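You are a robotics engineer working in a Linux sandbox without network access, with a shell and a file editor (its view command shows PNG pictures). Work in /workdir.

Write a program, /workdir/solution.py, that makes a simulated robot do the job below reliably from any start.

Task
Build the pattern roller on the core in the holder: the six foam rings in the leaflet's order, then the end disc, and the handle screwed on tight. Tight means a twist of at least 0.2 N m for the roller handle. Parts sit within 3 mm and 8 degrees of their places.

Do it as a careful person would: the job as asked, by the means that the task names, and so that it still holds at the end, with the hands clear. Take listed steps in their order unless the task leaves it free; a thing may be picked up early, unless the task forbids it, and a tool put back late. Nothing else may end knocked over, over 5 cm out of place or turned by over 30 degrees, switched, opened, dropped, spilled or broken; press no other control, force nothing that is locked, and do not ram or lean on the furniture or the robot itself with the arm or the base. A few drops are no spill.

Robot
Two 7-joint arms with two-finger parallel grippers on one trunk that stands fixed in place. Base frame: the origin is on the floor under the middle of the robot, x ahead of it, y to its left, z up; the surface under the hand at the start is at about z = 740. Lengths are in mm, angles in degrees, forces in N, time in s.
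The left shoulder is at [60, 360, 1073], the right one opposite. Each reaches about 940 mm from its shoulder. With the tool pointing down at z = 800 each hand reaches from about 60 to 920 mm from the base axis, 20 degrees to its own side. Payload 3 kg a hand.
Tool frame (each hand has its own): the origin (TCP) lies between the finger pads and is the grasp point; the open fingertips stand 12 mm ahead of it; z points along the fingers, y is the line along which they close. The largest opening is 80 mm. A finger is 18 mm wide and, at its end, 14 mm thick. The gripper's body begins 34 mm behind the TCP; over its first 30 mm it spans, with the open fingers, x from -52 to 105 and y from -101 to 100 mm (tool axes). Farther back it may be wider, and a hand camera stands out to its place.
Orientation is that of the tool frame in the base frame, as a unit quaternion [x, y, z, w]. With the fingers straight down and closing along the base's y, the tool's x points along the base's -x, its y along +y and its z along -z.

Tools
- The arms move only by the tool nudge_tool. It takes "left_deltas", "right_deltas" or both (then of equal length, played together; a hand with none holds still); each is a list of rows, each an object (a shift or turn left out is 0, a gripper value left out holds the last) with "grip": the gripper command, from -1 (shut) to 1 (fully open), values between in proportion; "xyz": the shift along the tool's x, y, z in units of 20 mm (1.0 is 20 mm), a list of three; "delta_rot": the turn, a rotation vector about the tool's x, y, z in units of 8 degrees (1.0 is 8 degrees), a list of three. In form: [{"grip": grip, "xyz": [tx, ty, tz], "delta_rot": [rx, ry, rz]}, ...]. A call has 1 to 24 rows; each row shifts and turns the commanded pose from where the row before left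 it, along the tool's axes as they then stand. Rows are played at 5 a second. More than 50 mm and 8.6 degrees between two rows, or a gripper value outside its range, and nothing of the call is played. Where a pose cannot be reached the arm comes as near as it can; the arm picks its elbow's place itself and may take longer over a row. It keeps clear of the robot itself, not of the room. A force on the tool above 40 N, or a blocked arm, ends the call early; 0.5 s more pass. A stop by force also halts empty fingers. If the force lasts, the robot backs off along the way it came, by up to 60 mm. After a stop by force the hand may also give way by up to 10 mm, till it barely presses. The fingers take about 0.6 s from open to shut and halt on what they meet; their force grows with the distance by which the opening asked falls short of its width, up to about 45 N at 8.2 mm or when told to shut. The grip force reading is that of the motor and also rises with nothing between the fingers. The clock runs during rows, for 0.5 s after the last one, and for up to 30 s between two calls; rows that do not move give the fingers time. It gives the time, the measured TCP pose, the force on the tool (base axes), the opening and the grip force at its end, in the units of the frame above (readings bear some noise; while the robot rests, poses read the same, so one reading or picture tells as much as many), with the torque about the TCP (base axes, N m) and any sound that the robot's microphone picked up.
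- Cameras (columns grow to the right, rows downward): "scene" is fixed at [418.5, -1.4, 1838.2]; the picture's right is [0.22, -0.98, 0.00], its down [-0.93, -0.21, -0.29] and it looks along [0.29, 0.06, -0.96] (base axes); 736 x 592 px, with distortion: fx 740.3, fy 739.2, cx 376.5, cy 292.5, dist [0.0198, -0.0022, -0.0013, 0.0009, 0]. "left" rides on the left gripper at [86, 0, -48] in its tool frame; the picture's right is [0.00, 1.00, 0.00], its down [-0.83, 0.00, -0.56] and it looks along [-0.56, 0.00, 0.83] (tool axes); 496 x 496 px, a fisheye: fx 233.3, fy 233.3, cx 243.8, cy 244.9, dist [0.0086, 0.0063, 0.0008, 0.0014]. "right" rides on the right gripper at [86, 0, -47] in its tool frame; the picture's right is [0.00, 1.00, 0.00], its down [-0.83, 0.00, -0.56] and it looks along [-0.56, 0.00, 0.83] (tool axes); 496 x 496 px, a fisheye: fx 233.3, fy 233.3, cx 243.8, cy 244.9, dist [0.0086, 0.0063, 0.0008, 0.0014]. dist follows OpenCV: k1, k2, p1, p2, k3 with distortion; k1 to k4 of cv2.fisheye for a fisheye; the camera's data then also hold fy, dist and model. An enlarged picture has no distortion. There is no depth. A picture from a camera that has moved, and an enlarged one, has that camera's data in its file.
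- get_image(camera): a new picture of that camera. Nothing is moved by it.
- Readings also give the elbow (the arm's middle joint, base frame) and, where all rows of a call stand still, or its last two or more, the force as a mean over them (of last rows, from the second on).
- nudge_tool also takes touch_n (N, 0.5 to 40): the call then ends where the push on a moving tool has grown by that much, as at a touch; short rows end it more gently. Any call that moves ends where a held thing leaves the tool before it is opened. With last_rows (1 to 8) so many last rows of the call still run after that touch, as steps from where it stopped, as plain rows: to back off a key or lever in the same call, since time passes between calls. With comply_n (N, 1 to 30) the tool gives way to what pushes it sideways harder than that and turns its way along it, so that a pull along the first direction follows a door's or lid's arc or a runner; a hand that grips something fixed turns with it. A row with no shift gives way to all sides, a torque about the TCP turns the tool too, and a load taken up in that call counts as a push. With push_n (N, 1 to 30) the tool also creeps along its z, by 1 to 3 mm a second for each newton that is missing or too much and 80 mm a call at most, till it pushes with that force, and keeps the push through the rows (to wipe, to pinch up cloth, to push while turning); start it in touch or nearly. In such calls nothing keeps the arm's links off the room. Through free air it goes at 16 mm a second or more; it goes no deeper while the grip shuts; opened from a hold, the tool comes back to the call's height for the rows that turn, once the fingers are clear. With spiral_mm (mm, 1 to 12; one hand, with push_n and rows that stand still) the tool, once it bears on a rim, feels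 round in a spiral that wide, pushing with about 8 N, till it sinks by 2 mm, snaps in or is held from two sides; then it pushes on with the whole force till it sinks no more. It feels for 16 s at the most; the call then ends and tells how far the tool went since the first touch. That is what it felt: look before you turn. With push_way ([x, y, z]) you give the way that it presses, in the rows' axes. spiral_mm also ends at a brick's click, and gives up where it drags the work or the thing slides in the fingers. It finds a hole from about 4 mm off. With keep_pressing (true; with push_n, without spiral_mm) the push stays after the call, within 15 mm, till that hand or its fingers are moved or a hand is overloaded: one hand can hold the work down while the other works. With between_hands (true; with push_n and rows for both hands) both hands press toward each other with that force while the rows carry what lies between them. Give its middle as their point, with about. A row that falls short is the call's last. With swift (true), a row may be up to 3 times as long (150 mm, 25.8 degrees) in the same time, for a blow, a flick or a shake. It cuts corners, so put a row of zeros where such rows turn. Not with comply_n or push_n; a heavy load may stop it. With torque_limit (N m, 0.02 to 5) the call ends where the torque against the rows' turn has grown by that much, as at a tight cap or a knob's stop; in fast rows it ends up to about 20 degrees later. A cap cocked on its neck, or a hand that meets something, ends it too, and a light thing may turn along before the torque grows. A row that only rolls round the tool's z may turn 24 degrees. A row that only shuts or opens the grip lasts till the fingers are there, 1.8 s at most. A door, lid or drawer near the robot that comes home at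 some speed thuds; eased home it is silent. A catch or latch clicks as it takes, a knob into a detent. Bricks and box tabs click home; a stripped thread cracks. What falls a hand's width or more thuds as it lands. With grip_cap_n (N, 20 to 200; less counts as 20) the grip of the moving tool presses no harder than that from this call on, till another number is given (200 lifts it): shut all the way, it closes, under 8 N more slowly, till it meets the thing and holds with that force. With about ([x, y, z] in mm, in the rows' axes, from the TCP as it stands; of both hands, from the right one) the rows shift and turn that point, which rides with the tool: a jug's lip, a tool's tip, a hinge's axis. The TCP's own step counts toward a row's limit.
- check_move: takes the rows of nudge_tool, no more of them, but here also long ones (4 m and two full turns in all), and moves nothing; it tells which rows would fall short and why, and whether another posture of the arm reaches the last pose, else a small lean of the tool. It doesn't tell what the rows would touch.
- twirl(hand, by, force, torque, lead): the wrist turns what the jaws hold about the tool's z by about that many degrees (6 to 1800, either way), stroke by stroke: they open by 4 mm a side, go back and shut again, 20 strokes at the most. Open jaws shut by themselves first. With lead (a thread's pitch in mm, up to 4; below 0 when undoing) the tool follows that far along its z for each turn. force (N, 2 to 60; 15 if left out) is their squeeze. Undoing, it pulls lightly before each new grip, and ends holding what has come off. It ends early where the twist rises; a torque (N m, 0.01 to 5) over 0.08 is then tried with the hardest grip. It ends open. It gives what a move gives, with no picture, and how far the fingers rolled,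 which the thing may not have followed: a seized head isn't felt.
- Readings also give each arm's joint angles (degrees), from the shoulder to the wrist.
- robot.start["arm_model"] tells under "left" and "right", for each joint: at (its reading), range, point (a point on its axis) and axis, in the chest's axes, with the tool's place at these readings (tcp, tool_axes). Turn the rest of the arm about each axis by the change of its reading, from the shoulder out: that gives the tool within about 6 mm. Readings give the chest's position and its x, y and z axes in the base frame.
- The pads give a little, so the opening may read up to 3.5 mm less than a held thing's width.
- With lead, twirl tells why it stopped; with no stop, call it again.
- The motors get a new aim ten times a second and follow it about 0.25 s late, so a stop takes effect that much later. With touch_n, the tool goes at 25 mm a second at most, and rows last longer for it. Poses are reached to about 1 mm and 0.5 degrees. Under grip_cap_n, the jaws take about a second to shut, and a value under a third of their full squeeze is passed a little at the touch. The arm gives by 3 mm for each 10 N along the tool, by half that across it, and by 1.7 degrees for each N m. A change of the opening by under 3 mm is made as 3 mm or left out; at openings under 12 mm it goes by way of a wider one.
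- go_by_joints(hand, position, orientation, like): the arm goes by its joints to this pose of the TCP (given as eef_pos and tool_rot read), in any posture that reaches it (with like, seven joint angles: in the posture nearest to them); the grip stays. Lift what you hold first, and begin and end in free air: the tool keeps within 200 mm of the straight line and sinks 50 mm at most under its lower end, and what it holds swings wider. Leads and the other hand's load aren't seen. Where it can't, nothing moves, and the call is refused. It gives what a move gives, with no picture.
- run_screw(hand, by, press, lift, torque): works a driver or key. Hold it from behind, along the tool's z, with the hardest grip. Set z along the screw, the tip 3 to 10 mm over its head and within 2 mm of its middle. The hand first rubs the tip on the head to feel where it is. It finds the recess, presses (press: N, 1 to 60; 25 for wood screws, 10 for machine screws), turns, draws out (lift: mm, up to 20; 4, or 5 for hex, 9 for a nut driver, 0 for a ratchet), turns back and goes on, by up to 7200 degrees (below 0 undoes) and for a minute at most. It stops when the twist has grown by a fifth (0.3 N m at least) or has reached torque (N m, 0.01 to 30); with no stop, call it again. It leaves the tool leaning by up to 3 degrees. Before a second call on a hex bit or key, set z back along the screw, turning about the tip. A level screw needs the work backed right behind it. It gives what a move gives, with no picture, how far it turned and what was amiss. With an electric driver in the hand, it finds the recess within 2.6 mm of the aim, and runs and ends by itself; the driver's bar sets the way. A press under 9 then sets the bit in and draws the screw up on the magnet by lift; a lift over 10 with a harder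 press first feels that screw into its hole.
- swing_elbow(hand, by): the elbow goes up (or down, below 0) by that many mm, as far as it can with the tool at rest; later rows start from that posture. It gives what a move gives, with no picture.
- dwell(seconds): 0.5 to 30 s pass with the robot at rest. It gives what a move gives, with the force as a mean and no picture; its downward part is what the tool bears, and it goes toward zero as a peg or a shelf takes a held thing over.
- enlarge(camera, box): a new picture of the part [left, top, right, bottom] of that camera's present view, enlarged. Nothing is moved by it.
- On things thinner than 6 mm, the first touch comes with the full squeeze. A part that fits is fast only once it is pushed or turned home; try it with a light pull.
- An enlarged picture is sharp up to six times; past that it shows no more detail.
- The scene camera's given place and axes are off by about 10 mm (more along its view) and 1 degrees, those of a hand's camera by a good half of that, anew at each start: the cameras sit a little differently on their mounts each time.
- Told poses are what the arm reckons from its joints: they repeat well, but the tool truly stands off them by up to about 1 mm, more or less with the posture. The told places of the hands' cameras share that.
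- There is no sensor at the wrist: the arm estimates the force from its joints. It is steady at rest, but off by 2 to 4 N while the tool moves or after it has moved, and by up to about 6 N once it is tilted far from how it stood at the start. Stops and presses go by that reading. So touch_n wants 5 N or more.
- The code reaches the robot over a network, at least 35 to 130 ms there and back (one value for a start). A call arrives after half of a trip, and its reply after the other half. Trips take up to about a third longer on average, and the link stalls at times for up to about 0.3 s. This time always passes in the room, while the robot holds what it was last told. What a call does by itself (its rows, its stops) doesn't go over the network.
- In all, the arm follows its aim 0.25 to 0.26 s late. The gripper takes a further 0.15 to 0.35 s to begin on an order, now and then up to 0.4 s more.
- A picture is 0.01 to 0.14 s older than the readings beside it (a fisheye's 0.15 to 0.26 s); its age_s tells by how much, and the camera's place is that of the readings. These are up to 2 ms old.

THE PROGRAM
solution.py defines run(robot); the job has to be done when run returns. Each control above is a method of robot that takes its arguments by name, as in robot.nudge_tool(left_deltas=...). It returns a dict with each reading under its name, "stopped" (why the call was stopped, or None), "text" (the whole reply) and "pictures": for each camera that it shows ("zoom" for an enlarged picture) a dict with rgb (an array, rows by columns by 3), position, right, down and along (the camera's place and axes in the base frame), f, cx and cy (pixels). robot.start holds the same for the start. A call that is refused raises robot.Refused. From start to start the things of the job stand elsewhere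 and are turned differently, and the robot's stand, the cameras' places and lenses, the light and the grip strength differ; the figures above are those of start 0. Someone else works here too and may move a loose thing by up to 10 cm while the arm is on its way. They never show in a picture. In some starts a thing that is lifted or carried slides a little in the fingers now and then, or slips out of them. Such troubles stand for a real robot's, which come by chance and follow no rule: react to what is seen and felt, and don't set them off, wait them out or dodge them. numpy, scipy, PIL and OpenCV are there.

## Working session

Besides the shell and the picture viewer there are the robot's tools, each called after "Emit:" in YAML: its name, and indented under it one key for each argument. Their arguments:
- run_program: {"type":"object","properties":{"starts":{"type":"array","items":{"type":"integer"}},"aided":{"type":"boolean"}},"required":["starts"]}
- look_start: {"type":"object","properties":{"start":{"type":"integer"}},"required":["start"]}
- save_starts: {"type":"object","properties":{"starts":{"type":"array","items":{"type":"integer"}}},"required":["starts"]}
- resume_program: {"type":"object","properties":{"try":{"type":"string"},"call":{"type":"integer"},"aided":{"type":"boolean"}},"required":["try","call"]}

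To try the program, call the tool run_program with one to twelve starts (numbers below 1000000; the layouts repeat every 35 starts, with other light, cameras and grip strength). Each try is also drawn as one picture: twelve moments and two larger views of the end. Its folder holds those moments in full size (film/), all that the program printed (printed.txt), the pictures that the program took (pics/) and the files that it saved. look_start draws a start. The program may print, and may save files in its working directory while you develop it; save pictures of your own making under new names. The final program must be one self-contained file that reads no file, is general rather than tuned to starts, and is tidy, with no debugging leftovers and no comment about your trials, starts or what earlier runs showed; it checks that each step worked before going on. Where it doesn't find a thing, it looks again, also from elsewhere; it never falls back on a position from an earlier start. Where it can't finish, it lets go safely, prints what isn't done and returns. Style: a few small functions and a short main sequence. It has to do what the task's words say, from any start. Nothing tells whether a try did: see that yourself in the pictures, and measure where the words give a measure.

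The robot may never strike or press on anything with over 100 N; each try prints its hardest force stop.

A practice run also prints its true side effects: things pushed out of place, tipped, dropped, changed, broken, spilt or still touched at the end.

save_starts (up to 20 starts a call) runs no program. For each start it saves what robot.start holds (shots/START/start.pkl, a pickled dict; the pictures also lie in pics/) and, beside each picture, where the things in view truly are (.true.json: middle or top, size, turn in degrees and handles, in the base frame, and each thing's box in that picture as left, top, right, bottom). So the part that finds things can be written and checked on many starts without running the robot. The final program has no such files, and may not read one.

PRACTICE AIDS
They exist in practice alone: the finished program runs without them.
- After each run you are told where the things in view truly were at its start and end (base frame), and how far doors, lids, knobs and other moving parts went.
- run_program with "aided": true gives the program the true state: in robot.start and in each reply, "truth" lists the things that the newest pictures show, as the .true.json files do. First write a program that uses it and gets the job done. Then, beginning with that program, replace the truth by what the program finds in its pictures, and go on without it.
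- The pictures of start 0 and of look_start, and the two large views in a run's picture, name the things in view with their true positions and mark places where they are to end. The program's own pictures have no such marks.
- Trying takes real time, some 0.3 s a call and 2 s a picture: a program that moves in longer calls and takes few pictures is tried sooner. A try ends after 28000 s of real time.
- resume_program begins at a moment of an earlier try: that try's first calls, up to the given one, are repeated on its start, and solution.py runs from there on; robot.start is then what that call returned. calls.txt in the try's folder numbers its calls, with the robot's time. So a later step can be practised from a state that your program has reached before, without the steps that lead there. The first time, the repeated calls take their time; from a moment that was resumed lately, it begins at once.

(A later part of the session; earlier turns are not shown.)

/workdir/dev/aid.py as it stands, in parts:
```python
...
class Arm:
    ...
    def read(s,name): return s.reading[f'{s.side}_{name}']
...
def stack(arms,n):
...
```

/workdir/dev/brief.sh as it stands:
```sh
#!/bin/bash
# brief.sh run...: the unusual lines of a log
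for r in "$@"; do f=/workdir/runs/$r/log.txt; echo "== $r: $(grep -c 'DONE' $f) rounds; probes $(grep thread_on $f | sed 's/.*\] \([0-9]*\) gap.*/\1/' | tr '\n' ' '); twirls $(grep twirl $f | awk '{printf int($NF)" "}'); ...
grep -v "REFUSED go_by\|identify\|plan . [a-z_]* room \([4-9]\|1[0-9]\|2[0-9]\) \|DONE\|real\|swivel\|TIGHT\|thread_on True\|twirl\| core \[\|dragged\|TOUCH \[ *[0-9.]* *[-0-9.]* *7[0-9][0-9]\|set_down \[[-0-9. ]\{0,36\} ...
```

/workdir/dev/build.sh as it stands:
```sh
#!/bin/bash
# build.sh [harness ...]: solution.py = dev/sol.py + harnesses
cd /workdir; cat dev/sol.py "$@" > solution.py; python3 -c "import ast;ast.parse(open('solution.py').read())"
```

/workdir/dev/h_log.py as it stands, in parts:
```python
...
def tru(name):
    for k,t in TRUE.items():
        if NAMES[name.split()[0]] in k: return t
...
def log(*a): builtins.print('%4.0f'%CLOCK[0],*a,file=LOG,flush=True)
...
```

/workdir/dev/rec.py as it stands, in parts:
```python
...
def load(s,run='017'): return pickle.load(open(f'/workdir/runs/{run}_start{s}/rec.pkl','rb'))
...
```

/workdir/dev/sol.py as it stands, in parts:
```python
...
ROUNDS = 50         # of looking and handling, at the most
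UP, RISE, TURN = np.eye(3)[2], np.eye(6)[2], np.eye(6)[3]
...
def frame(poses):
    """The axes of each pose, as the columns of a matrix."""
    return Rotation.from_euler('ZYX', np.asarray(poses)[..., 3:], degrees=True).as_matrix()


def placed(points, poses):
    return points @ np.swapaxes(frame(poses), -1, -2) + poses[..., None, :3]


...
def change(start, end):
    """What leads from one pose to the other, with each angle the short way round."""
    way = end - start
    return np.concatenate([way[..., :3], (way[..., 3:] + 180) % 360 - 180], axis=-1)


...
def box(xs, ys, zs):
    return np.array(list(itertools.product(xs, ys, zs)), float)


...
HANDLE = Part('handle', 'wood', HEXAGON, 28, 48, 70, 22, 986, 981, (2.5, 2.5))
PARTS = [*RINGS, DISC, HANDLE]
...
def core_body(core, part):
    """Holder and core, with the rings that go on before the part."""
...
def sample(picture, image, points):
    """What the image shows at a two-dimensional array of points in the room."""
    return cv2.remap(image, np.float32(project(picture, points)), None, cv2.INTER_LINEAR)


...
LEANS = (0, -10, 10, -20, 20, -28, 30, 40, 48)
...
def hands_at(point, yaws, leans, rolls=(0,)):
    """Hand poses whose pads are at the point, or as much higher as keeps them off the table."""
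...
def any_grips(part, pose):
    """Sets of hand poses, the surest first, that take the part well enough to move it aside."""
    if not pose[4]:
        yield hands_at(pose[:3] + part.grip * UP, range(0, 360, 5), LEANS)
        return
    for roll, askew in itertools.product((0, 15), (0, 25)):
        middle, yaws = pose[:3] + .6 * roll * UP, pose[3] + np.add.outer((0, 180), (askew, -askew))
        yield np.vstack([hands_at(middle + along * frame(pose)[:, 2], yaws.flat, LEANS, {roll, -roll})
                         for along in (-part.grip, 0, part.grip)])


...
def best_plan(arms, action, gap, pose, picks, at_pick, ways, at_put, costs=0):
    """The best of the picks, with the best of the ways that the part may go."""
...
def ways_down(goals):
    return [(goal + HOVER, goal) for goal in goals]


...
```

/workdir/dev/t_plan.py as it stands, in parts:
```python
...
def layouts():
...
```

```bash
cd /workdir && python3 - <<'E'
s=open('dev/sol.py').read()
def rep(a,b):
    global s
    assert s.count(a)==1,(s.count(a),a); s=s.replace(a,b)
rep('''        middle, yaws = pose[:3] + .6 * roll * UP, pose[3] + np.add.outer((0, 180), (askew, -askew))
        yield np.vstack([hands_at(middle + along * frame(pose)[:, 2], yaws.flat, LEANS, {roll, -roll})
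                         for along in (-part.grip, 0, part.grip)])
''','''        points = placed(box([0], [0], (-part.grip, 0, part.grip)), pose) + .6 * roll * UP
        yaws = pose[3] + np.array([askew, -askew, 180 + askew, 180 - askew])
        yield np.vstack([hands_at(point, yaws, LEANS, {roll, -roll}) for point in points])
''')
open('dev/sol.py','w').write(s)
E
cat > dev/h_roll.py <<'E'

# ---- forced rolled grips
PARTS[:]=[HANDLE]; ROUNDS=6; N=[0]
def moves(arms,scene):
    core,part,pose=scene[:3]
    around=np.vstack([scene.obstacles,core_body(core,part)])
    picks=list(any_grips(part,pose))[2+N[0]%2]
    picks=picks[picks[:,4]==(0,-20,30,-28,40,10)[N[0]%6]]
    goals=[np.r_[spot[:2],pose[2],yaw,pose[4:]] for spot in scene.spots for yaw in range(0,360,30)]
    yield best_plan(arms,move_over,part.gap,pose,picks,around,ways_down(goals),around)
_take=take
def take(part,plan):
    t0=tru('handle'); N[0]+=1; r=_take(part,plan); plan.arm.robot.get_image(camera=plan.arm.side); t=tru('handle')
    log('  ROLLED',r,'gap',plan.arm.gap,'off',change(plan.pick,plan.arm.pose),'moved',np.subtract(t['centre'],t0['centre']),t['yaw']-t0['yaw'],t['tilt']); return r
E
dev/build.sh dev/h_log.py dev/h_roll.py
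```

```text
(no output)
```

Emit:
run_program:
  starts: [20,12]
  aided: true

```text
start 20: the program ran to its end; ended at 394 s after 241 calls; force stops 0; side effects: none; picture: runs/047_start20/film.png
truly, at the start (base frame, mm): dotted foam ring middle [844.0, -182.0, 749.0], turned 68.0 degrees; barred foam ring middle [437.0, 97.0, 749.0], turned -145.0 degrees; starred foam ring middle [575.0, -42.0, 749.0], turned -140.0 degrees; chequered foam ring middle [725.0, 280.0, 749.0], turned -44.0 degrees; speckled foam ring middle [496.0, 223.0, 749.0], turned 74.0 degrees; diamond foam ring middle [697.0, -122.0, 749.0], turned -111.0 degrees; end disc middle [660.0, 187.0, 745.0], turned -25.0 degrees; roller handle middle [546.0, 74.0, 753.0], turned 74.0 degrees; roller core middle [660.0, 0.0, 852.0], turned -90.0 degrees
truly, at the end (base frame, mm): dotted foam ring middle [844.0, -182.0, 749.0], turned 68.0 degrees; barred foam ring middle [437.0, 97.0, 749.0], turned -145.0 degrees; starred foam ring middle [575.0, -42.0, 749.0], turned -140.0 degrees; chequered foam ring middle [725.0, 280.0, 749.0], turned -44.0 degrees; speckled foam ring middle [496.0, 223.0, 749.0], turned 74.0 degrees; diamond foam ring middle [697.0, -122.0, 749.0], turned -111.0 degrees; end disc middle [660.0, 187.0, 745.0], turned -25.0 degrees; roller handle middle [318.0, -11.0, 753.0], turned 173.0 degrees; roller core middle [660.0, 0.0, 852.0], turned -90.0 degrees
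Stopped: the handle would not go on. Not done: putting on the handle, tightening the handle.

start 12: the program ran to its end; ended at 399 s after 239 calls; force stops 0; side effects: none; picture: runs/047_start12/film.png
truly, at the start (base frame, mm): dotted foam ring middle [518.0, -213.0, 749.0], turned -169.0 degrees; barred foam ring middle [667.0, 262.0, 749.0], turned 48.0 degrees; starred foam ring middle [782.0, 248.0, 749.0], turned -65.0 degrees; chequered foam ring middle [796.0, 81.0, 749.0], turned -92.0 degrees; speckled foam ring middle [570.0, 257.0, 749.0], turned -41.0 degrees; diamond foam ring middle [747.0, -186.0, 749.0], turned 101.0 degrees; end disc middle [598.0, 91.0, 745.0], turned 152.0 degrees; roller handle middle [680.0, 182.0, 753.0], turned 0.0 degrees; roller core middle [710.0, 100.0, 852.0], turned -90.0 degrees
truly, at the end (base frame, mm): dotted foam ring middle [518.0, -213.0, 749.0], turned -169.0 degrees; barred foam ring middle [667.0, 262.0, 749.0], turned 48.0 degrees; starred foam ring middle [782.0, 248.0, 749.0], turned -65.0 degrees; chequered foam ring middle [796.0, 81.0, 749.0], turned -92.0 degrees; speckled foam ring middle [570.0, 257.0, 749.0], turned -41.0 degrees; diamond foam ring middle [747.0, -186.0, 749.0], turned 101.0 degrees; end disc middle [598.0, 91.0, 745.0], turned 152.0 degrees; roller handle middle [494.0, 32.0, 753.0], turned 1.0 degrees; roller core middle [710.0, 100.0, 852.0], turned -90.0 degrees
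Stopped: the handle would not go on. Not done: putting on the handle, tightening the handle.
```

```bash
cd /workdir && for r in 20 12; do sed 's/  */ /g' runs/047_start$r/log.txt | grep -v "identify\|DONE\| core " | awk '/plan/{p=$0;next} {if(p)print p; p=""; print}' | cut -c1-170; done
```

```text
 74 plan l move_over room 11 pick [553, 93, 765, 74, 0, 15] put [452, -67, 765, 0, 0, 15]
 80 ROLLED True gap 25.4 off [-0.1 -0.2 0.5 -0.2 -0.1 0. ] moved [-3. -1. 1.] 90.0 90
 98 nudge_tool left {'touch_n': 8} -> TOUCH [453. -67.4 766.4] F [-0.5 0.6 1.6] 
 98 set_down [ 1. -0.6 1.5 -0. 0.6 -0.1] gap 25.0
 140 plan l move_over room 22 pick [432, -72, 765, 154, -20, 15] put [319, -122, 765, 155, -20, 15]
 147 ROLLED True gap 25.4 off [-0. -0.3 0.2 -0.4 0.1 -0. ] moved [-1. -4. 1.] -110.0 90
 165 nudge_tool left {'touch_n': 8} -> TOUCH [ 319.2 -121.6 766.3] F [-1.2 -1.2 1.8] 
 165 set_down [-0. 0.1 1.6 -0.1 -0.4 0.5] gap 25.0
 192 plan r move_over room 22 pick [321, -116, 765, -18, 30, -15] put [431, -65, 765, 0, 30, -15]
 199 ROLLED True gap 27.4 off [ 0.1 -0.2 -0.4 -0.3 0.1 0.1] moved [-2. -2. 0.] -83.0 90
 217 set_down [-1.2 1.2 -0.4 0.1 -0.1 0.2] gap 27.2
 244 plan r move_over room 22 pick [405, -69, 765, -147, -28, 15] put [306, -28, 765, -95, -28, 15]
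 251 ROLLED True gap 25.6 off [-0.2 0.1 -0.4 0.1 -0.1 0.2] moved [ 3. 16. 2.] -58.0 90
 270 nudge_tool right {'touch_n': 8} -> TOUCH [307.3 -27.5 764.1] F [-0.4 -1.2 1.5] 
 270 set_down [ 1. 0.1 -0.5 -0.3 0.4 0.5] gap 25.4
 312 plan l move_over room 22 pick [305, -23, 764, -88, 40, 15] put [454, -67, 764, 0, 40, 15]
 318 ROLLED True gap 25.6 off [ 0.5 0.3 0.2 0.6 -0.2 0.5] moved [8. 4. 2.] -100.0 91
 338 nudge_tool left {'touch_n': 8} -> TOUCH [453.8 -67. 764. ] F [-1.6 1. 3.1] 
 338 set_down [-0.1 -0.2 -0.2 0.2 0.1 0.2] gap 25.6
 365 plan l move_over room 22 pick [426, -66, 765, 15, 10, 15] put [318, -11, 765, -5, 10, 15]
 372 ROLLED True gap 25.2 off [ 0.1 -0.5 0.6 -0.1 0.3 0.1] moved [0. 1. 3.] -61.0 90
 390 nudge_tool left {'touch_n': 8} -> TOUCH [319.1 -9.8 766.6] F [0.3 0. 2.5] 
 390 set_down [ 0.7 1. 1.7 0.1 -0.3 0.1] gap 25.0
 394 swivel range ('left', array([-5., 2.])) ('right', array([-1., 3.]))
 394 real 312 s
 74 plan l move_over room -0 pick [657, 184, 765, 0, 0, -15] put [464, -9, 765, 0, 0, -15]
 81 ROLLED True gap 27.0 off [ 0.6 0.6 -0.1 0. 0.3 0.3] moved [ 0. -1. 0.] 70.0 90
 100 nudge_tool left {'touch_n': 8} -> TOUCH [465.3 -9.2 764.8] F [1.3 0.1 1.7] 
 100 set_down [ 1.3 0. -0.1 0.2 -0.1 0.1] gap 27.0
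 128 plan l move_over room 20 pick [509, -13, 765, 26, -20, 15] put [616, -78, 765, -5, -20, 15]
 135 ROLLED True gap 25.4 off [-0.4 0.2 0.2 -0.2 0.2 0. ] moved [ -4. -12. 2.] 122.0 90
 154 set_down [-1.2 -0.3 -0.4 0. -0.1 -0.1] gap 25.4
 182 plan r move_over room 22 pick [568, -81, 765, 1, 30, 15] put [465, -11, 765, 0, 30, 15]
 188 ROLLED True gap 25.8 off [-0.3 -0. 1.1 -0. -0.3 0. ] moved [-1. 0. 2.] 84.0 90
 206 nudge_tool right {'touch_n': 8} -> TOUCH [465.9 -9.5 765.4] F [-0.2 -0.7 1.2] 
 206 set_down [ 0.5 1.3 0.9 -0. -0.1 0.1] gap 25.6
 234 plan l move_over room 22 pick [461, -11, 765, 148, -28, 15] put [354, 46, 765, 155, -28, 15]
 241 ROLLED True gap 26.8 off [ 0.1 -0.5 0.6 0.1 0.4 0.3] moved [-1. -9. 1.] -103.0 90
 260 nudge_tool left {'touch_n': 8} -> TOUCH [352.8 46.2 766. ] F [ 0.3 0.1 -0.4] 
 260 set_down [-0.8 0.1 1.4 0.2 -0.1 0. ] gap 26.6
 302 plan l move_over room 22 pick [398, 35, 764, -13, 40, -15] put [510, -65, 764, 0, 40, -15]
 323 ROLLED True gap 25.8 off [ 0.3 0. 0.5 -0.2 0.1 -0.1] moved [-5. -4. 1.] -78.0 90
 341 nudge_tool left {'touch_n': 8} -> TOUCH [510.3 -65.3 765.4] F [1.5 0.1 0.7] 
 341 set_down [ 0.4 -0.1 1.2 -0.2 0.2 -0.2] gap 25.4
 369 plan l move_over room 22 pick [461, -73, 765, -14, 10, 15] put [468, 34, 765, 5, 10, 15]
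 376 ROLLED True gap 25.6 off [-0.1 0.7 -0.2 -0.1 -0. 0. ] moved [ 5. -10. 2.] 63.0 90
 394 nudge_tool left {'touch_n': 8} -> TOUCH [467.2 33.3 764.4] F [ 0.3 0.8 -1.6] 
 394 set_down [-0.3 -1. -0.5 -0.1 -0.2 -0.3] gap 25.6
 399 swivel range ('left', array([-2., 3.])) ('right', array([-1., 1.]))
 399 real 319 s
```

```bash
cd /workdir; cp dev/sol.py dev/sol_v10.py; ls runs/046_start137/pics | head -8; python3 - <<'E'
import sys,json,glob; sys.path.insert(0,'dev')
from sol import *
from PIL import Image
import pickle
LL=pickle.load(open('tmp/layouts.pkl','rb'))
ims=[]
for run in ('046_start137','046_start126','045_start134','044_start165','045_start119','045_start107'):
    s=int(run.split('start')[1]); L=LL[s%35][1]
    f=sorted(glob.glob(f'runs/{run}/pics/*scene.json'))
    if not f: print('no scene',run); continue
    p={k:(np.array(v) if not isinstance(v,str) else v) for k,v in json.load(open(f[0])).items()}; p['rgb']=np.array(Image.open(f[0][:-5]+'.png').convert('RGB'))
    u,v=np.meshgrid(np.linspace(230,-230,690),np.linspace(1.05,-.05,450))
    pts=placed(np.stack([130*v,u,256*v],-1).reshape(-1,3),L).reshape(450,690,3)
    ims.append(sample(p,p['rgb'],pts))
Image.fromarray(np.vstack([np.hstack(ims[i:i+2]) for i in range(0,len(ims),2)])).save('tmp/a.png')
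E
```

```text
000_left.json
000_left.png
000_right.json
000_right.png
000_scene.json
000_scene.png
002_left.json
002_left.png
```

View /workdir/tmp/a.png

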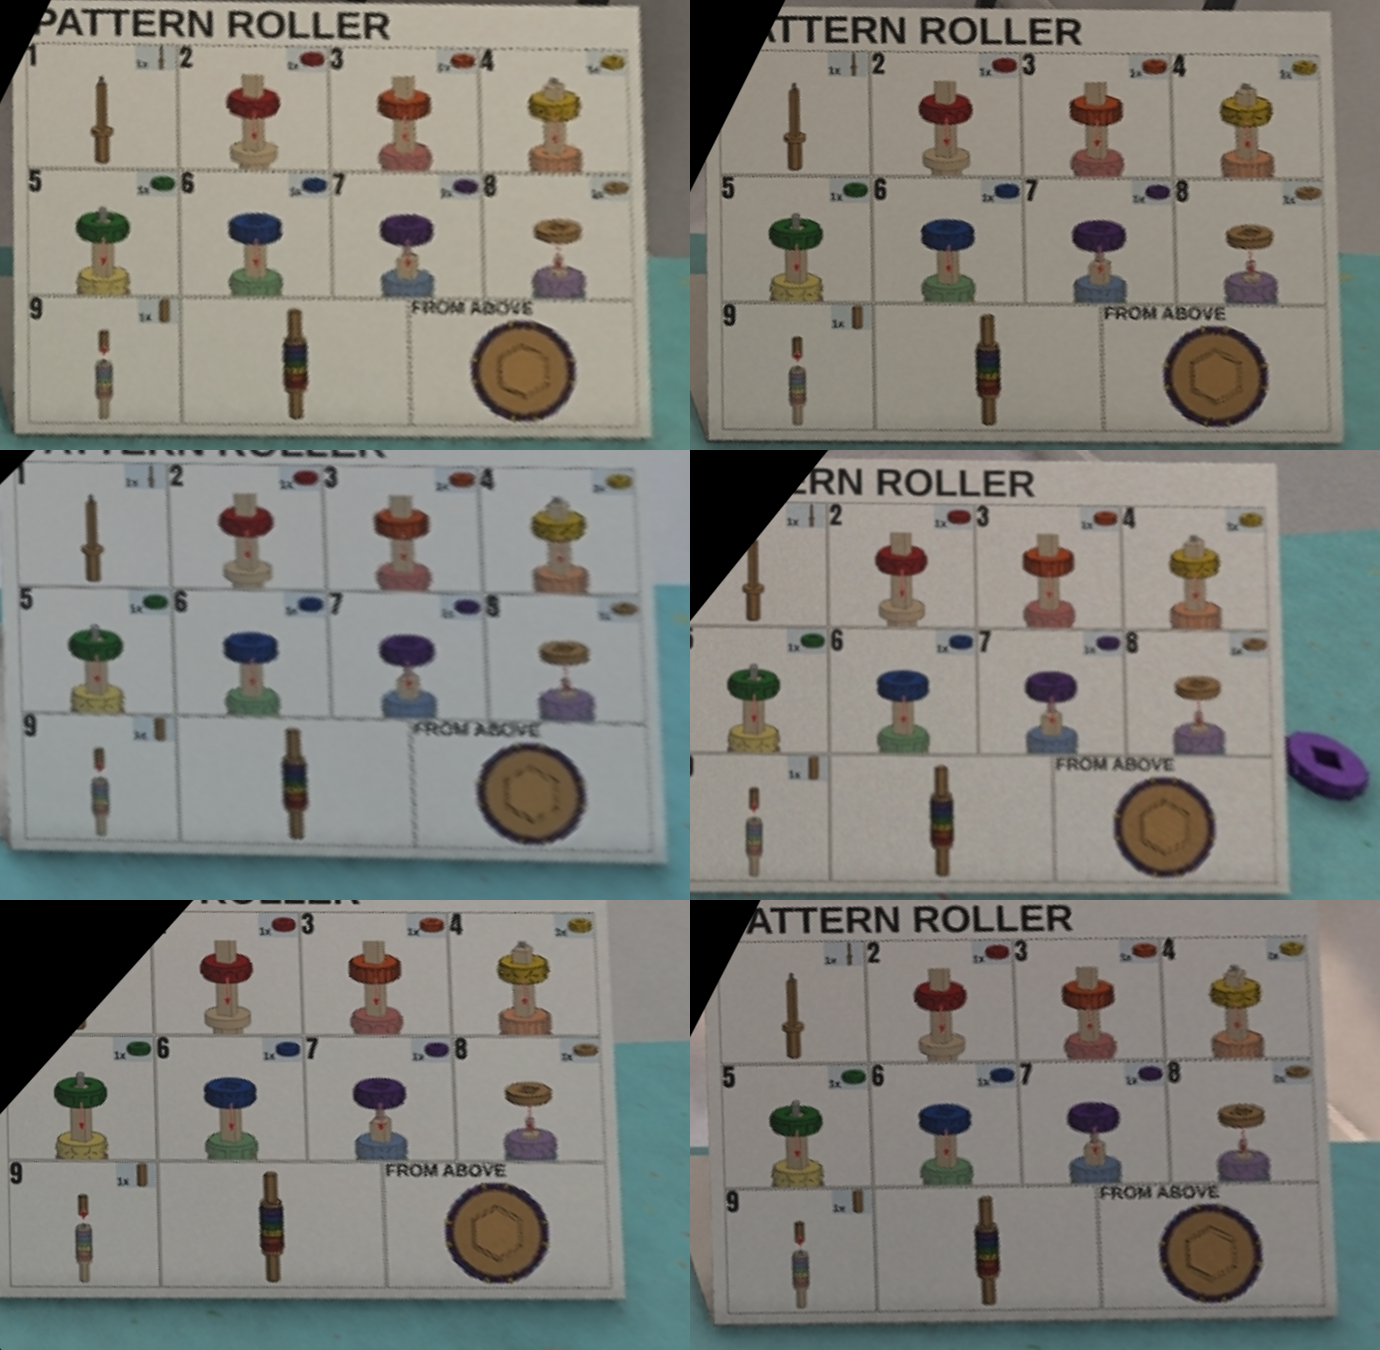

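```bash
cd /workdir && awk 'length>100' dev/sol.py; dev/build.sh dev/h_log.py
```

```text
(no output)
```

Emit:
run_program:
  starts: [157,172,138,139,200,140,151,162,163,158,145,152]
  aided: true

```text
start 157: the program ran to its end; ended at 777 s after 377 calls; force stops 0; side effects: none; picture: runs/048_start157/film.png
truly, at the start (base frame, mm): dotted foam ring middle [634.0, 142.0, 749.0], turned -79.0 degrees; barred foam ring middle [578.0, -102.0, 749.0], turned -157.0 degrees; starred foam ring middle [754.0, -95.0, 749.0], turned -44.0 degrees; chequered foam ring middle [720.0, -201.0, 749.0], turned -89.0 degrees; speckled foam ring middle [536.0, 95.0, 749.0], turned 154.0 degrees; diamond foam ring middle [835.0, 127.0, 749.0], turned 70.0 degrees; end disc middle [586.0, 13.0, 745.0], turned 171.0 degrees; roller handle middle [719.0, -346.0, 753.0], turned 57.0 degrees; pattern roller leaflet middle [370.0, -197.0, 873.0], turned 90.0 degrees; roller core middle [690.0, 50.0, 852.0], turned 90.0 degrees
truly, at the end (base frame, mm): dotted foam ring middle [690.0, 50.0, 837.0], turned -3.0 degrees; barred foam ring middle [690.0, 50.0, 855.0], turned -93.0 degrees; starred foam ring middle [690.0, 50.0, 873.0], turned -3.0 degrees; chequered foam ring middle [690.0, 50.0, 891.0], turned -93.0 degrees; speckled foam ring middle [690.0, 50.0, 909.0], turned 177.0 degrees; diamond foam ring middle [690.0, 50.0, 927.0], turned 177.0 degrees; end disc middle [690.0, 50.0, 941.0], turned 176.0 degrees; roller handle middle [690.0, 50.0, 981.0], turned 149.0 degrees; pattern roller leaflet middle [370.0, -197.0, 873.0], turned 90.0 degrees

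start 172: the program ran to its end; ended at 851 s after 418 calls; force stops 0; side effects: none; picture: runs/048_start172/film.png
truly, at the start (base frame, mm): dotted foam ring middle [516.0, -92.0, 749.0], turned 97.0 degrees; barred foam ring middle [714.0, 188.0, 749.0], turned 63.0 degrees; starred foam ring middle [847.0, 205.0, 749.0], turned -7.0 degrees; chequered foam ring middle [648.0, 447.0, 749.0], turned -69.0 degrees; speckled foam ring middle [806.0, 317.0, 749.0], turned -39.0 degrees; diamond foam ring middle [799.0, 29.0, 749.0], turned -136.0 degrees; end disc middle [609.0, -219.0, 745.0], turned 131.0 degrees; roller handle middle [552.0, 106.0, 753.0], turned -26.0 degrees; roller core middle [710.0, 100.0, 852.0], turned -90.0 degrees
truly, at the end (base frame, mm): dotted foam ring middle [710.0, 100.0, 837.0], turned 88.0 degrees; barred foam ring middle [710.0, 100.0, 855.0], turned 88.0 degrees; starred foam ring middle [710.0, 100.0, 873.0], turned -2.0 degrees; chequered foam ring middle [710.0, 100.0, 891.0], turned -93.0 degrees; speckled foam ring middle [710.0, 100.0, 909.0], turned -93.0 degrees; diamond foam ring middle [710.0, 100.0, 927.0], turned 177.0 degrees; end disc middle [710.0, 100.0, 941.0], turned -3.0 degrees; roller handle middle [710.0, 100.0, 981.0], turned -30.0 degrees

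start 138: the program ran to its end; ended at 788 s after 390 calls; force stops 0; side effects: none; picture: runs/048_start138/film.png
truly, at the start (base frame, mm): dotted foam ring middle [611.0, 151.0, 749.0], turned 0.0 degrees; barred foam ring middle [739.0, 258.0, 749.0], turned 120.0 degrees; starred foam ring middle [606.0, 75.0, 749.0], turned -78.0 degrees; chequered foam ring middle [563.0, 264.0, 749.0], turned 145.0 degrees; speckled foam ring middle [712.0, 23.0, 749.0], turned 174.0 degrees; diamond foam ring middle [506.0, 106.0, 749.0], turned -35.0 degrees; end disc middle [493.0, -70.0, 745.0], turned -54.0 degrees; roller handle middle [634.0, 401.0, 753.0], turned -46.0 degrees; roller core middle [710.0, 150.0, 852.0], turned -90.0 degrees; pattern roller leaflet middle [907.0, 498.0, 873.0], turned -93.0 degrees
truly, at the end (base frame, mm): dotted foam ring middle [710.0, 150.0, 837.0], turned -3.0 degrees; barred foam ring middle [710.0, 150.0, 855.0], turned -93.0 degrees; starred foam ring middle [710.0, 150.0, 873.0], turned -93.0 degrees; chequered foam ring middle [710.0, 150.0, 891.0], turned 177.0 degrees; speckled foam ring middle [710.0, 150.0, 909.0], turned 177.0 degrees; diamond foam ring middle [710.0, 150.0, 927.0], turned -3.0 degrees; end disc middle [710.0, 150.0, 941.0], turned -93.0 degrees; roller handle middle [710.0, 150.0, 981.0], turned -34.0 degrees

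start 139: the program ran to its end; ended at 924 s after 463 calls; force stops 0; side effects: none; picture: runs/048_start139/film.png
truly, at the start (base frame, mm): dotted foam ring middle [837.0, -174.0, 749.0], turned -105.0 degrees; barred foam ring middle [679.0, -43.0, 749.0], turned 105.0 degrees; starred foam ring middle [677.0, 141.0, 749.0], turned 81.0 degrees; chequered foam ring middle [753.0, 329.0, 749.0], turned -43.0 degrees; speckled foam ring middle [792.0, 184.0, 749.0], turned 93.0 degrees; diamond foam ring middle [538.0, 122.0, 749.0], turned 28.0 degrees; end disc middle [484.0, -44.0, 745.0], turned 138.0 degrees; roller handle middle [430.0, 242.0, 753.0], turned -177.0 degrees; roller core middle [660.0, 50.0, 852.0], turned -90.0 degrees
truly, at the end (base frame, mm): dotted foam ring middle [660.0, 50.0, 837.0], turned 179.0 degrees; barred foam ring middle [660.0, 50.0, 855.0], turned -1.0 degrees; starred foam ring middle [660.0, 50.0, 873.0], turned 179.0 degrees; chequered foam ring middle [660.0, 50.0, 891.0], turned 0.0 degrees; speckled foam ring middle [660.0, 50.0, 909.0], turned 90.0 degrees; diamond foam ring middle [660.0, 50.0, 927.0], turned -1.0 degrees; end disc middle [660.0, 50.0, 941.0], turned 179.0 degrees; roller handle middle [660.0, 50.0, 981.0], turned 63.0 degrees

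start 200: the program ran to its end; ended at 914 s after 441 calls; force stops 0; side effects: none; picture: runs/048_start200/film.png
truly, at the start (base frame, mm): dotted foam ring middle [673.0, -96.0, 749.0], turned 163.0 degrees; barred foam ring middle [725.0, 548.0, 749.0], turned -26.0 degrees; starred foam ring middle [545.0, 102.0, 749.0], turned 6.0 degrees; chequered foam ring middle [623.0, 482.0, 749.0], turned 108.0 degrees; speckled foam ring middle [732.0, 328.0, 749.0], turned -173.0 degrees; diamond foam ring middle [895.0, 145.0, 749.0], turned -30.0 degrees; end disc middle [602.0, 194.0, 745.0], turned -30.0 degrees; roller handle middle [509.0, 360.0, 753.0], turned 54.0 degrees; roller core middle [710.0, 150.0, 852.0], turned -90.0 degrees
truly, at the end (base frame, mm): dotted foam ring middle [710.0, 150.0, 837.0], turned -180.0 degrees; barred foam ring middle [710.0, 150.0, 855.0], turned -90.0 degrees; starred foam ring middle [710.0, 150.0, 873.0], turned 0.0 degrees; chequered foam ring middle [710.0, 150.0, 891.0], turned 90.0 degrees; speckled foam ring middle [710.0, 150.0, 909.0], turned -180.0 degrees; diamond foam ring middle [710.0, 150.0, 927.0], turned 0.0 degrees; end disc middle [710.0, 150.0, 941.0], turned 0.0 degrees; roller handle middle [710.0, 150.0, 981.0], turned -35.0 degrees

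start 140: the program ran to its end; ended at 750 s after 380 calls; force stops 0; side effects: none; picture: runs/048_start140/film.png
truly, at the start (base frame, mm): dotted foam ring middle [734.0, -202.0, 749.0], turned -44.0 degrees; barred foam ring middle [712.0, 278.0, 749.0], turned -137.0 degrees; starred foam ring middle [814.0, 186.0, 749.0], turned -151.0 degrees; chequered foam ring middle [732.0, 393.0, 749.0], turned 155.0 degrees; speckled foam ring middle [654.0, 165.0, 749.0], turned -80.0 degrees; diamond foam ring middle [853.0, 46.0, 749.0], turned 41.0 degrees; end disc middle [683.0, -111.0, 745.0], turned 142.0 degrees; roller handle middle [625.0, 51.0, 753.0], turned -120.0 degrees; roller core middle [710.0, 50.0, 852.0], turned -90.0 degrees
truly, at the end (base frame, mm): dotted foam ring middle [710.0, 50.0, 837.0], turned -1.0 degrees; barred foam ring middle [710.0, 50.0, 855.0], turned 180.0 degrees; starred foam ring middle [710.0, 50.0, 873.0], turned 180.0 degrees; chequered foam ring middle [710.0, 50.0, 891.0], turned 179.0 degrees; speckled foam ring middle [710.0, 50.0, 909.0], turned -1.0 degrees; diamond foam ring middle [710.0, 50.0, 927.0], turned 179.0 degrees; end disc middle [710.0, 50.0, 941.0], turned 179.0 degrees; roller handle middle [710.0, 50.0, 981.0], turned -22.0 degrees

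start 151: the program ran to its end; ended at 785 s after 395 calls; force stops 0; side effects: none; picture: runs/048_start151/film.png
truly, at the start (base frame, mm): dotted foam ring middle [522.0, -283.0, 749.0], turned 14.0 degrees; barred foam ring middle [814.0, -18.0, 749.0], turned -63.0 degrees; starred foam ring middle [678.0, -253.0, 749.0], turned -73.0 degrees; chequered foam ring middle [575.0, 138.0, 749.0], turned -13.0 degrees; speckled foam ring middle [719.0, 247.0, 749.0], turned 108.0 degrees; diamond foam ring middle [765.0, -179.0, 749.0], turned 99.0 degrees; end disc middle [619.0, -30.0, 745.0], turned 126.0 degrees; roller handle middle [521.0, -16.0, 753.0], turned 3.0 degrees; roller core middle [710.0, -50.0, 852.0], turned -90.0 degrees
truly, at the end (base frame, mm): dotted foam ring middle [710.0, -50.0, 837.0], turned 1.0 degrees; barred foam ring middle [710.0, -50.0, 855.0], turned -89.0 degrees; starred foam ring middle [710.0, -50.0, 873.0], turned 91.0 degrees; chequered foam ring middle [710.0, -50.0, 891.0], turned 1.0 degrees; speckled foam ring middle [710.0, -50.0, 909.0], turned 91.0 degrees; diamond foam ring middle [710.0, -50.0, 927.0], turned 90.0 degrees; end disc middle [710.0, -50.0, 941.0], turned 90.0 degrees; roller handle middle [710.0, -50.0, 981.0], turned -25.0 degrees

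start 162: the program ran to its end; ended at 781 s after 414 calls; force stops 0; side effects: none; picture: runs/048_start162/film.png
truly, at the start (base frame, mm): dotted foam ring middle [511.0, -47.0, 749.0], turned -131.0 degrees; barred foam ring middle [805.0, 210.0, 749.0], turned 137.0 degrees; starred foam ring middle [462.0, 150.0, 749.0], turned 143.0 degrees; chequered foam ring middle [610.0, 475.0, 749.0], turned 93.0 degrees; speckled foam ring middle [555.0, 166.0, 749.0], turned -134.0 degrees; diamond foam ring middle [696.0, 79.0, 749.0], turned 131.0 degrees; end disc middle [893.0, 142.0, 745.0], turned -107.0 degrees; roller handle middle [664.0, 359.0, 753.0], turned 95.0 degrees; roller core middle [660.0, 200.0, 852.0], turned -90.0 degrees
truly, at the end (base frame, mm): dotted foam ring middle [660.0, 200.0, 837.0], turned -180.0 degrees; barred foam ring middle [660.0, 200.0, 855.0], turned 90.0 degrees; starred foam ring middle [660.0, 200.0, 873.0], turned -180.0 degrees; chequered foam ring middle [660.0, 200.0, 891.0], turned 90.0 degrees; speckled foam ring middle [660.0, 200.0, 909.0], turned -90.0 degrees; diamond foam ring middle [660.0, 200.0, 927.0], turned 90.0 degrees; end disc middle [660.0, 200.0, 941.0], turned -1.0 degrees; roller handle middle [660.0, 200.0, 981.0], turned -39.0 degrees; roller core middle [660.0, 200.0, 852.0], turned -90.0 degrees

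start 163: the program ran to its end; ended at 765 s after 374 calls; force stops 0; side effects: none; picture: runs/048_start163/film.png
truly, at the start (base frame, mm): dotted foam ring middle [615.0, -285.0, 749.0], turned 90.0 degrees; barred foam ring middle [508.0, 118.0, 749.0], turned 38.0 degrees; starred foam ring middle [679.0, -196.0, 749.0], turned -121.0 degrees; chequered foam ring middle [584.0, 261.0, 749.0], turned 6.0 degrees; speckled foam ring middle [581.0, -101.0, 749.0], turned -33.0 degrees; diamond foam ring middle [731.0, -99.0, 749.0], turned 158.0 degrees; end disc middle [599.0, 43.0, 745.0], turned 63.0 degrees; roller handle middle [817.0, -69.0, 753.0], turned 38.0 degrees; roller core middle [660.0, -50.0, 852.0], turned -90.0 degrees; pattern roller leaflet middle [920.0, 223.0, 873.0], turned -80.0 degrees
truly, at the end (base frame, mm): dotted foam ring middle [660.0, -50.0, 837.0], turned 87.0 degrees; barred foam ring middle [660.0, -50.0, 855.0], turned -3.0 degrees; starred foam ring middle [660.0, -50.0, 873.0], turned 177.0 degrees; chequered foam ring middle [660.0, -50.0, 891.0], turned -3.0 degrees; speckled foam ring middle [660.0, -50.0, 909.0], turned -93.0 degrees; diamond foam ring middle [660.0, -50.0, 927.0], turned -3.0 degrees; end disc middle [660.0, -50.0, 941.0], turned 86.0 degrees; roller handle middle [660.0, -50.0, 981.0], turned -19.0 degrees

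start 158: the program ran to its end; ended at 744 s after 372 calls; force stops 0; side effects: none; picture: runs/048_start158/film.png
truly, at the start (base frame, mm): dotted foam ring middle [849.0, -252.0, 749.0], turned -90.0 degrees; barred foam ring middle [549.0, -71.0, 749.0], turned 56.0 degrees; starred foam ring middle [591.0, 217.0, 749.0], turned -123.0 degrees; chequered foam ring middle [712.0, -66.0, 749.0], turned -2.0 degrees; speckled foam ring middle [602.0, -173.0, 749.0], turned 65.0 degrees; diamond foam ring middle [633.0, 54.0, 749.0], turned -166.0 degrees; end disc middle [796.0, 18.0, 745.0], turned -13.0 degrees; roller handle middle [699.0, -259.0, 753.0], turned 63.0 degrees; pattern roller leaflet middle [397.0, -454.0, 873.0], turned 85.0 degrees; roller core middle [690.0, -150.0, 852.0], turned 90.0 degrees
truly, at the end (base frame, mm): dotted foam ring middle [690.0, -150.0, 837.0], turned 180.0 degrees; barred foam ring middle [690.0, -150.0, 855.0], turned 90.0 degrees; starred foam ring middle [690.0, -150.0, 873.0], turned 0.0 degrees; chequered foam ring middle [690.0, -150.0, 891.0], turned 90.0 degrees; speckled foam ring middle [690.0, -150.0, 909.0], turned 90.0 degrees; diamond foam ring middle [690.0, -150.0, 927.0], turned 179.0 degrees; end disc middle [690.0, -150.0, 941.0], turned -1.0 degrees; roller handle middle [690.0, -150.0, 981.0], turned -30.0 degrees; pattern roller leaflet middle [397.0, -454.0, 873.0], turned 85.0 degrees

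start 145: the program ran to its end; ended at 866 s after 433 calls; force stops 0; side effects: none; picture: runs/048_start145/film.png
truly, at the start (base frame, mm): dotted foam ring middle [694.0, -15.0, 749.0], turned 84.0 degrees; barred foam ring middle [747.0, 139.0, 749.0], turned 173.0 degrees; starred foam ring middle [600.0, -18.0, 749.0], turned -90.0 degrees; chequered foam ring middle [569.0, 154.0, 749.0], turned -131.0 degrees; speckled foam ring middle [533.0, 252.0, 749.0], turned -88.0 degrees; diamond foam ring middle [629.0, -125.0, 749.0], turned -151.0 degrees; end disc middle [771.0, -112.0, 745.0], turned 111.0 degrees; roller handle middle [830.0, 178.0, 753.0], turned -69.0 degrees; roller core middle [660.0, 100.0, 852.0], turned -90.0 degrees
truly, at the end (base frame, mm): dotted foam ring middle [660.0, 100.0, 837.0], turned 88.0 degrees; barred foam ring middle [660.0, 100.0, 855.0], turned -92.0 degrees; starred foam ring middle [660.0, 100.0, 873.0], turned -92.0 degrees; chequered foam ring middle [660.0, 100.0, 891.0], turned -92.0 degrees; speckled foam ring middle [660.0, 100.0, 909.0], turned -92.0 degrees; diamond foam ring middle [660.0, 100.0, 927.0], turned 178.0 degrees; end disc middle [660.0, 100.0, 941.0], turned 87.0 degrees; roller handle middle [660.0, 100.0, 981.0], turned -20.0 degrees

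start 152: the program ran to its end; ended at 873 s after 443 calls; force stops 0; side effects: none; picture: runs/048_start152/film.png
truly, at the start (base frame, mm): dotted foam ring middle [518.0, -213.0, 749.0], turned -169.0 degrees; barred foam ring middle [667.0, 262.0, 749.0], turned 48.0 degrees; starred foam ring middle [782.0, 248.0, 749.0], turned -65.0 degrees; chequered foam ring middle [796.0, 81.0, 749.0], turned -92.0 degrees; speckled foam ring middle [570.0, 257.0, 749.0], turned -41.0 degrees; diamond foam ring middle [747.0, -186.0, 749.0], turned 101.0 degrees; end disc middle [598.0, 91.0, 745.0], turned 152.0 degrees; roller handle middle [680.0, 182.0, 753.0], turned 0.0 degrees; roller core middle [710.0, 100.0, 852.0], turned -90.0 degrees
truly, at the end (base frame, mm): dotted foam ring middle [710.0, 100.0, 837.0], turned -3.0 degrees; barred foam ring middle [710.0, 100.0, 855.0], turned 177.0 degrees; starred foam ring middle [710.0, 100.0, 873.0], turned -93.0 degrees; chequered foam ring middle [710.0, 100.0, 891.0], turned 177.0 degrees; speckled foam ring middle [710.0, 100.0, 909.0], turned -3.0 degrees; diamond foam ring middle [710.0, 100.0, 927.0], turned -93.0 degrees; end disc middle [710.0, 100.0, 941.0], turned 177.0 degrees; roller handle middle [710.0, 100.0, 981.0], turned 18.0 degrees
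```

```bash
cd /workdir; N=6 dev/brief.sh $(cd runs; ls -d 048_*) | cut -c1-150; grep -h twirl runs/048_*/log.txt | sed 's/.*-> //; s/\[.*\] //' | sed 's/[-0-9.]*$//' | sort | uniq -c
```

```text
== 048_start138: 11 rounds; probes 1 1 1 1 1 5 1 4 ; twirls 1120 365 1 ; 0 drags; 0 refused; core err [ 0.4 -1.3 0.5];  788 real 713 s
== 048_start139: 14 rounds; probes 1 1 4 1 1 1 1 2 ; twirls 1140 312 2 ; 0 drags; 0 refused; core err [-0.6 0.6 -0.2];  924 real 782 s
 111 ODD far orange ring [659.5 -27.1 766. 0. 0. ] sup 0.62 err [-19.5 15.9 17. -15. ]
 597 nudge_tool left {} -> the held thing left the tool [ 485.8 -121. 934.1] F [ 0.1 -0.3 0.1] 
== 048_start140: 12 rounds; probes 1 1 1 1 1 1 1 1 ; twirls 950 500 2 ; 2 drags; 0 refused; core err [-0.4 0.6 -0.3];  750 real 677 s
== 048_start145: 13 rounds; probes 4 1 1 1 1 1 1 5 ; twirls 1140 312 44 ; 1 drags; 0 refused; core err [0.4 0.4 0.4];  866 real 750 s
 659 nudge_tool left {'touch_n': 8} -> TOUCH [433.5 -67.4 801. ] F [-0.7 -2.4 -0.1] 
== 048_start151: 12 rounds; probes 1 1 4 1 1 1 1 1 ; twirls 980 492 2 ; 1 drags; 0 refused; core err [ 1.7 -0.1 -0.3];  785 real 706 s
 252 set_down [ 1. -1. -0.4 -0.1 -0.1 -0. ] gap 52.3
== 048_start152: 14 rounds; probes 1 2 1 1 1 3 1 4 ; twirls 1130 340 2 ; 1 drags; 0 refused; core err [ 0.1 -1.4 -0.4];  872 real 780 s
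 78 take FAILED [-0.2 0. 0.7 -0.1 0.3 -0.1] gap 0.0
 196 set_down [ 0.5 0.3 -0.1 0.1 -0.1 0.2] gap 51.8
 407 ODD far blue ring [1189.7 432.2 766. 0. 0. ] sup 0.65 err [619.7 175.2 17. 41. ]
 670 nudge_tool left {'touch_n': 8} -> TOUCH [ 489.1 -120.5 801.1] F [ 1.3 -1.3 1. ] 
== 048_start157: 11 rounds; probes 1 1 1 1 1 4 1 1 ; twirls 1130 364 46 ; 0 drags; 0 refused; core err [-0.2 1.1 -0.5];  777 real 678 s
== 048_start158: 11 rounds; probes 1 1 4 1 1 1 4 1 ; twirls 990 488 42 ; 0 drags; 0 refused; core err [-0.2 -0.2 0.2];  744 real 701 s
 377 ODD far end disc [ 685. -255.3 762. 0. 0. ] sup 0.65 err [-111. -273.3 17. 13. ]
== 048_start162: 12 rounds; probes 1 1 1 1 1 8 4 3 ; twirls 1110 312 42 ; 1 drags; 1 refused; core err [ 0.8 -0.9 -0.3];  781 real 711 s
 80 take FAILED [-0.6 -0.5 0.1 0.2 -0. -0.1] gap 0.0
 447 ODD far end disc [891.5 141.8 762. 0. 0. ] sup 0.65 err [-1.5 -0.2 17. 17. ]
 576 nudge_tool left {'touch_n': 8} -> TOUCH [489. -11. 801.4] F [2. 0.6 2.9] 
== 048_start163: 11 rounds; probes 1 1 2 2 1 1 1 1 ; twirls 980 492 44 ; 0 drags; 1 refused; core err [ 0.6 -0.6 0.1];  764 real 684 s
 316 ODD far purple ring [718.8 -75.1 766. 0. 0. ] sup 0.65 err [-12.2 23.9 17. 22. ]
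== 048_start172: 12 rounds; probes 1 1 1 1 1 2 4 5 ; twirls 1130 364 37 ; 0 drags; 0 refused; core err [-1.1 0. -0.3];  851 real 730 s
 125 ODD close orange ring [712.1 173.7 766. 0. 0. ] sup 0.57 err [-21.9 -90.3 17. 28. ]
 308 go_by_joints left -> the held thing left the tool [ 748.9 161.8 1083.1] F [-2. -2.8 1.6] 
 308 set_down [ -56.5 -155. 329.1 25.4 -0.2 -0. ] gap 8.0
== 048_start200: 13 rounds; probes 1 1 1 3 1 3 1 2 ; twirls 1120 395 42 ; 3 drags; 0 refused; core err [-0.5 -1. 0.3];  914 real 787 s
 133 plan l put_on_core room 3 pick [724, 547, 756, 60, 20, 0] put [710, 149, 934, -3, 20, 0]
 336 plan l drag room -6 pick [850, 151, 763, 80, 24, -8] put [799, 132, 763, 50, 24, -8]
 399 ODD close purple ring [841.7 100.2 766. 0. 0. ] sup 0.65 err [ 2.7 -5.8 17. -34. ]
 401 ODD far purple ring [842.4 99.4 766. 0. 0. ] sup 0.65 err [ 3.4 -6.6 17. -34. ]
 460 ODD close purple ring [840.4 99.4 766. 0. 0. ] sup 0.65 err [ 1.4 -6.6 17. -34. ]
 462 ODD far purple ring [842.2 99.8 766. 0. 0. ] sup 0.65 err [ 3.2 -6.2 17. -34. ]
     12  
     24 the twist at the wrist rose to the torque asked for 
```

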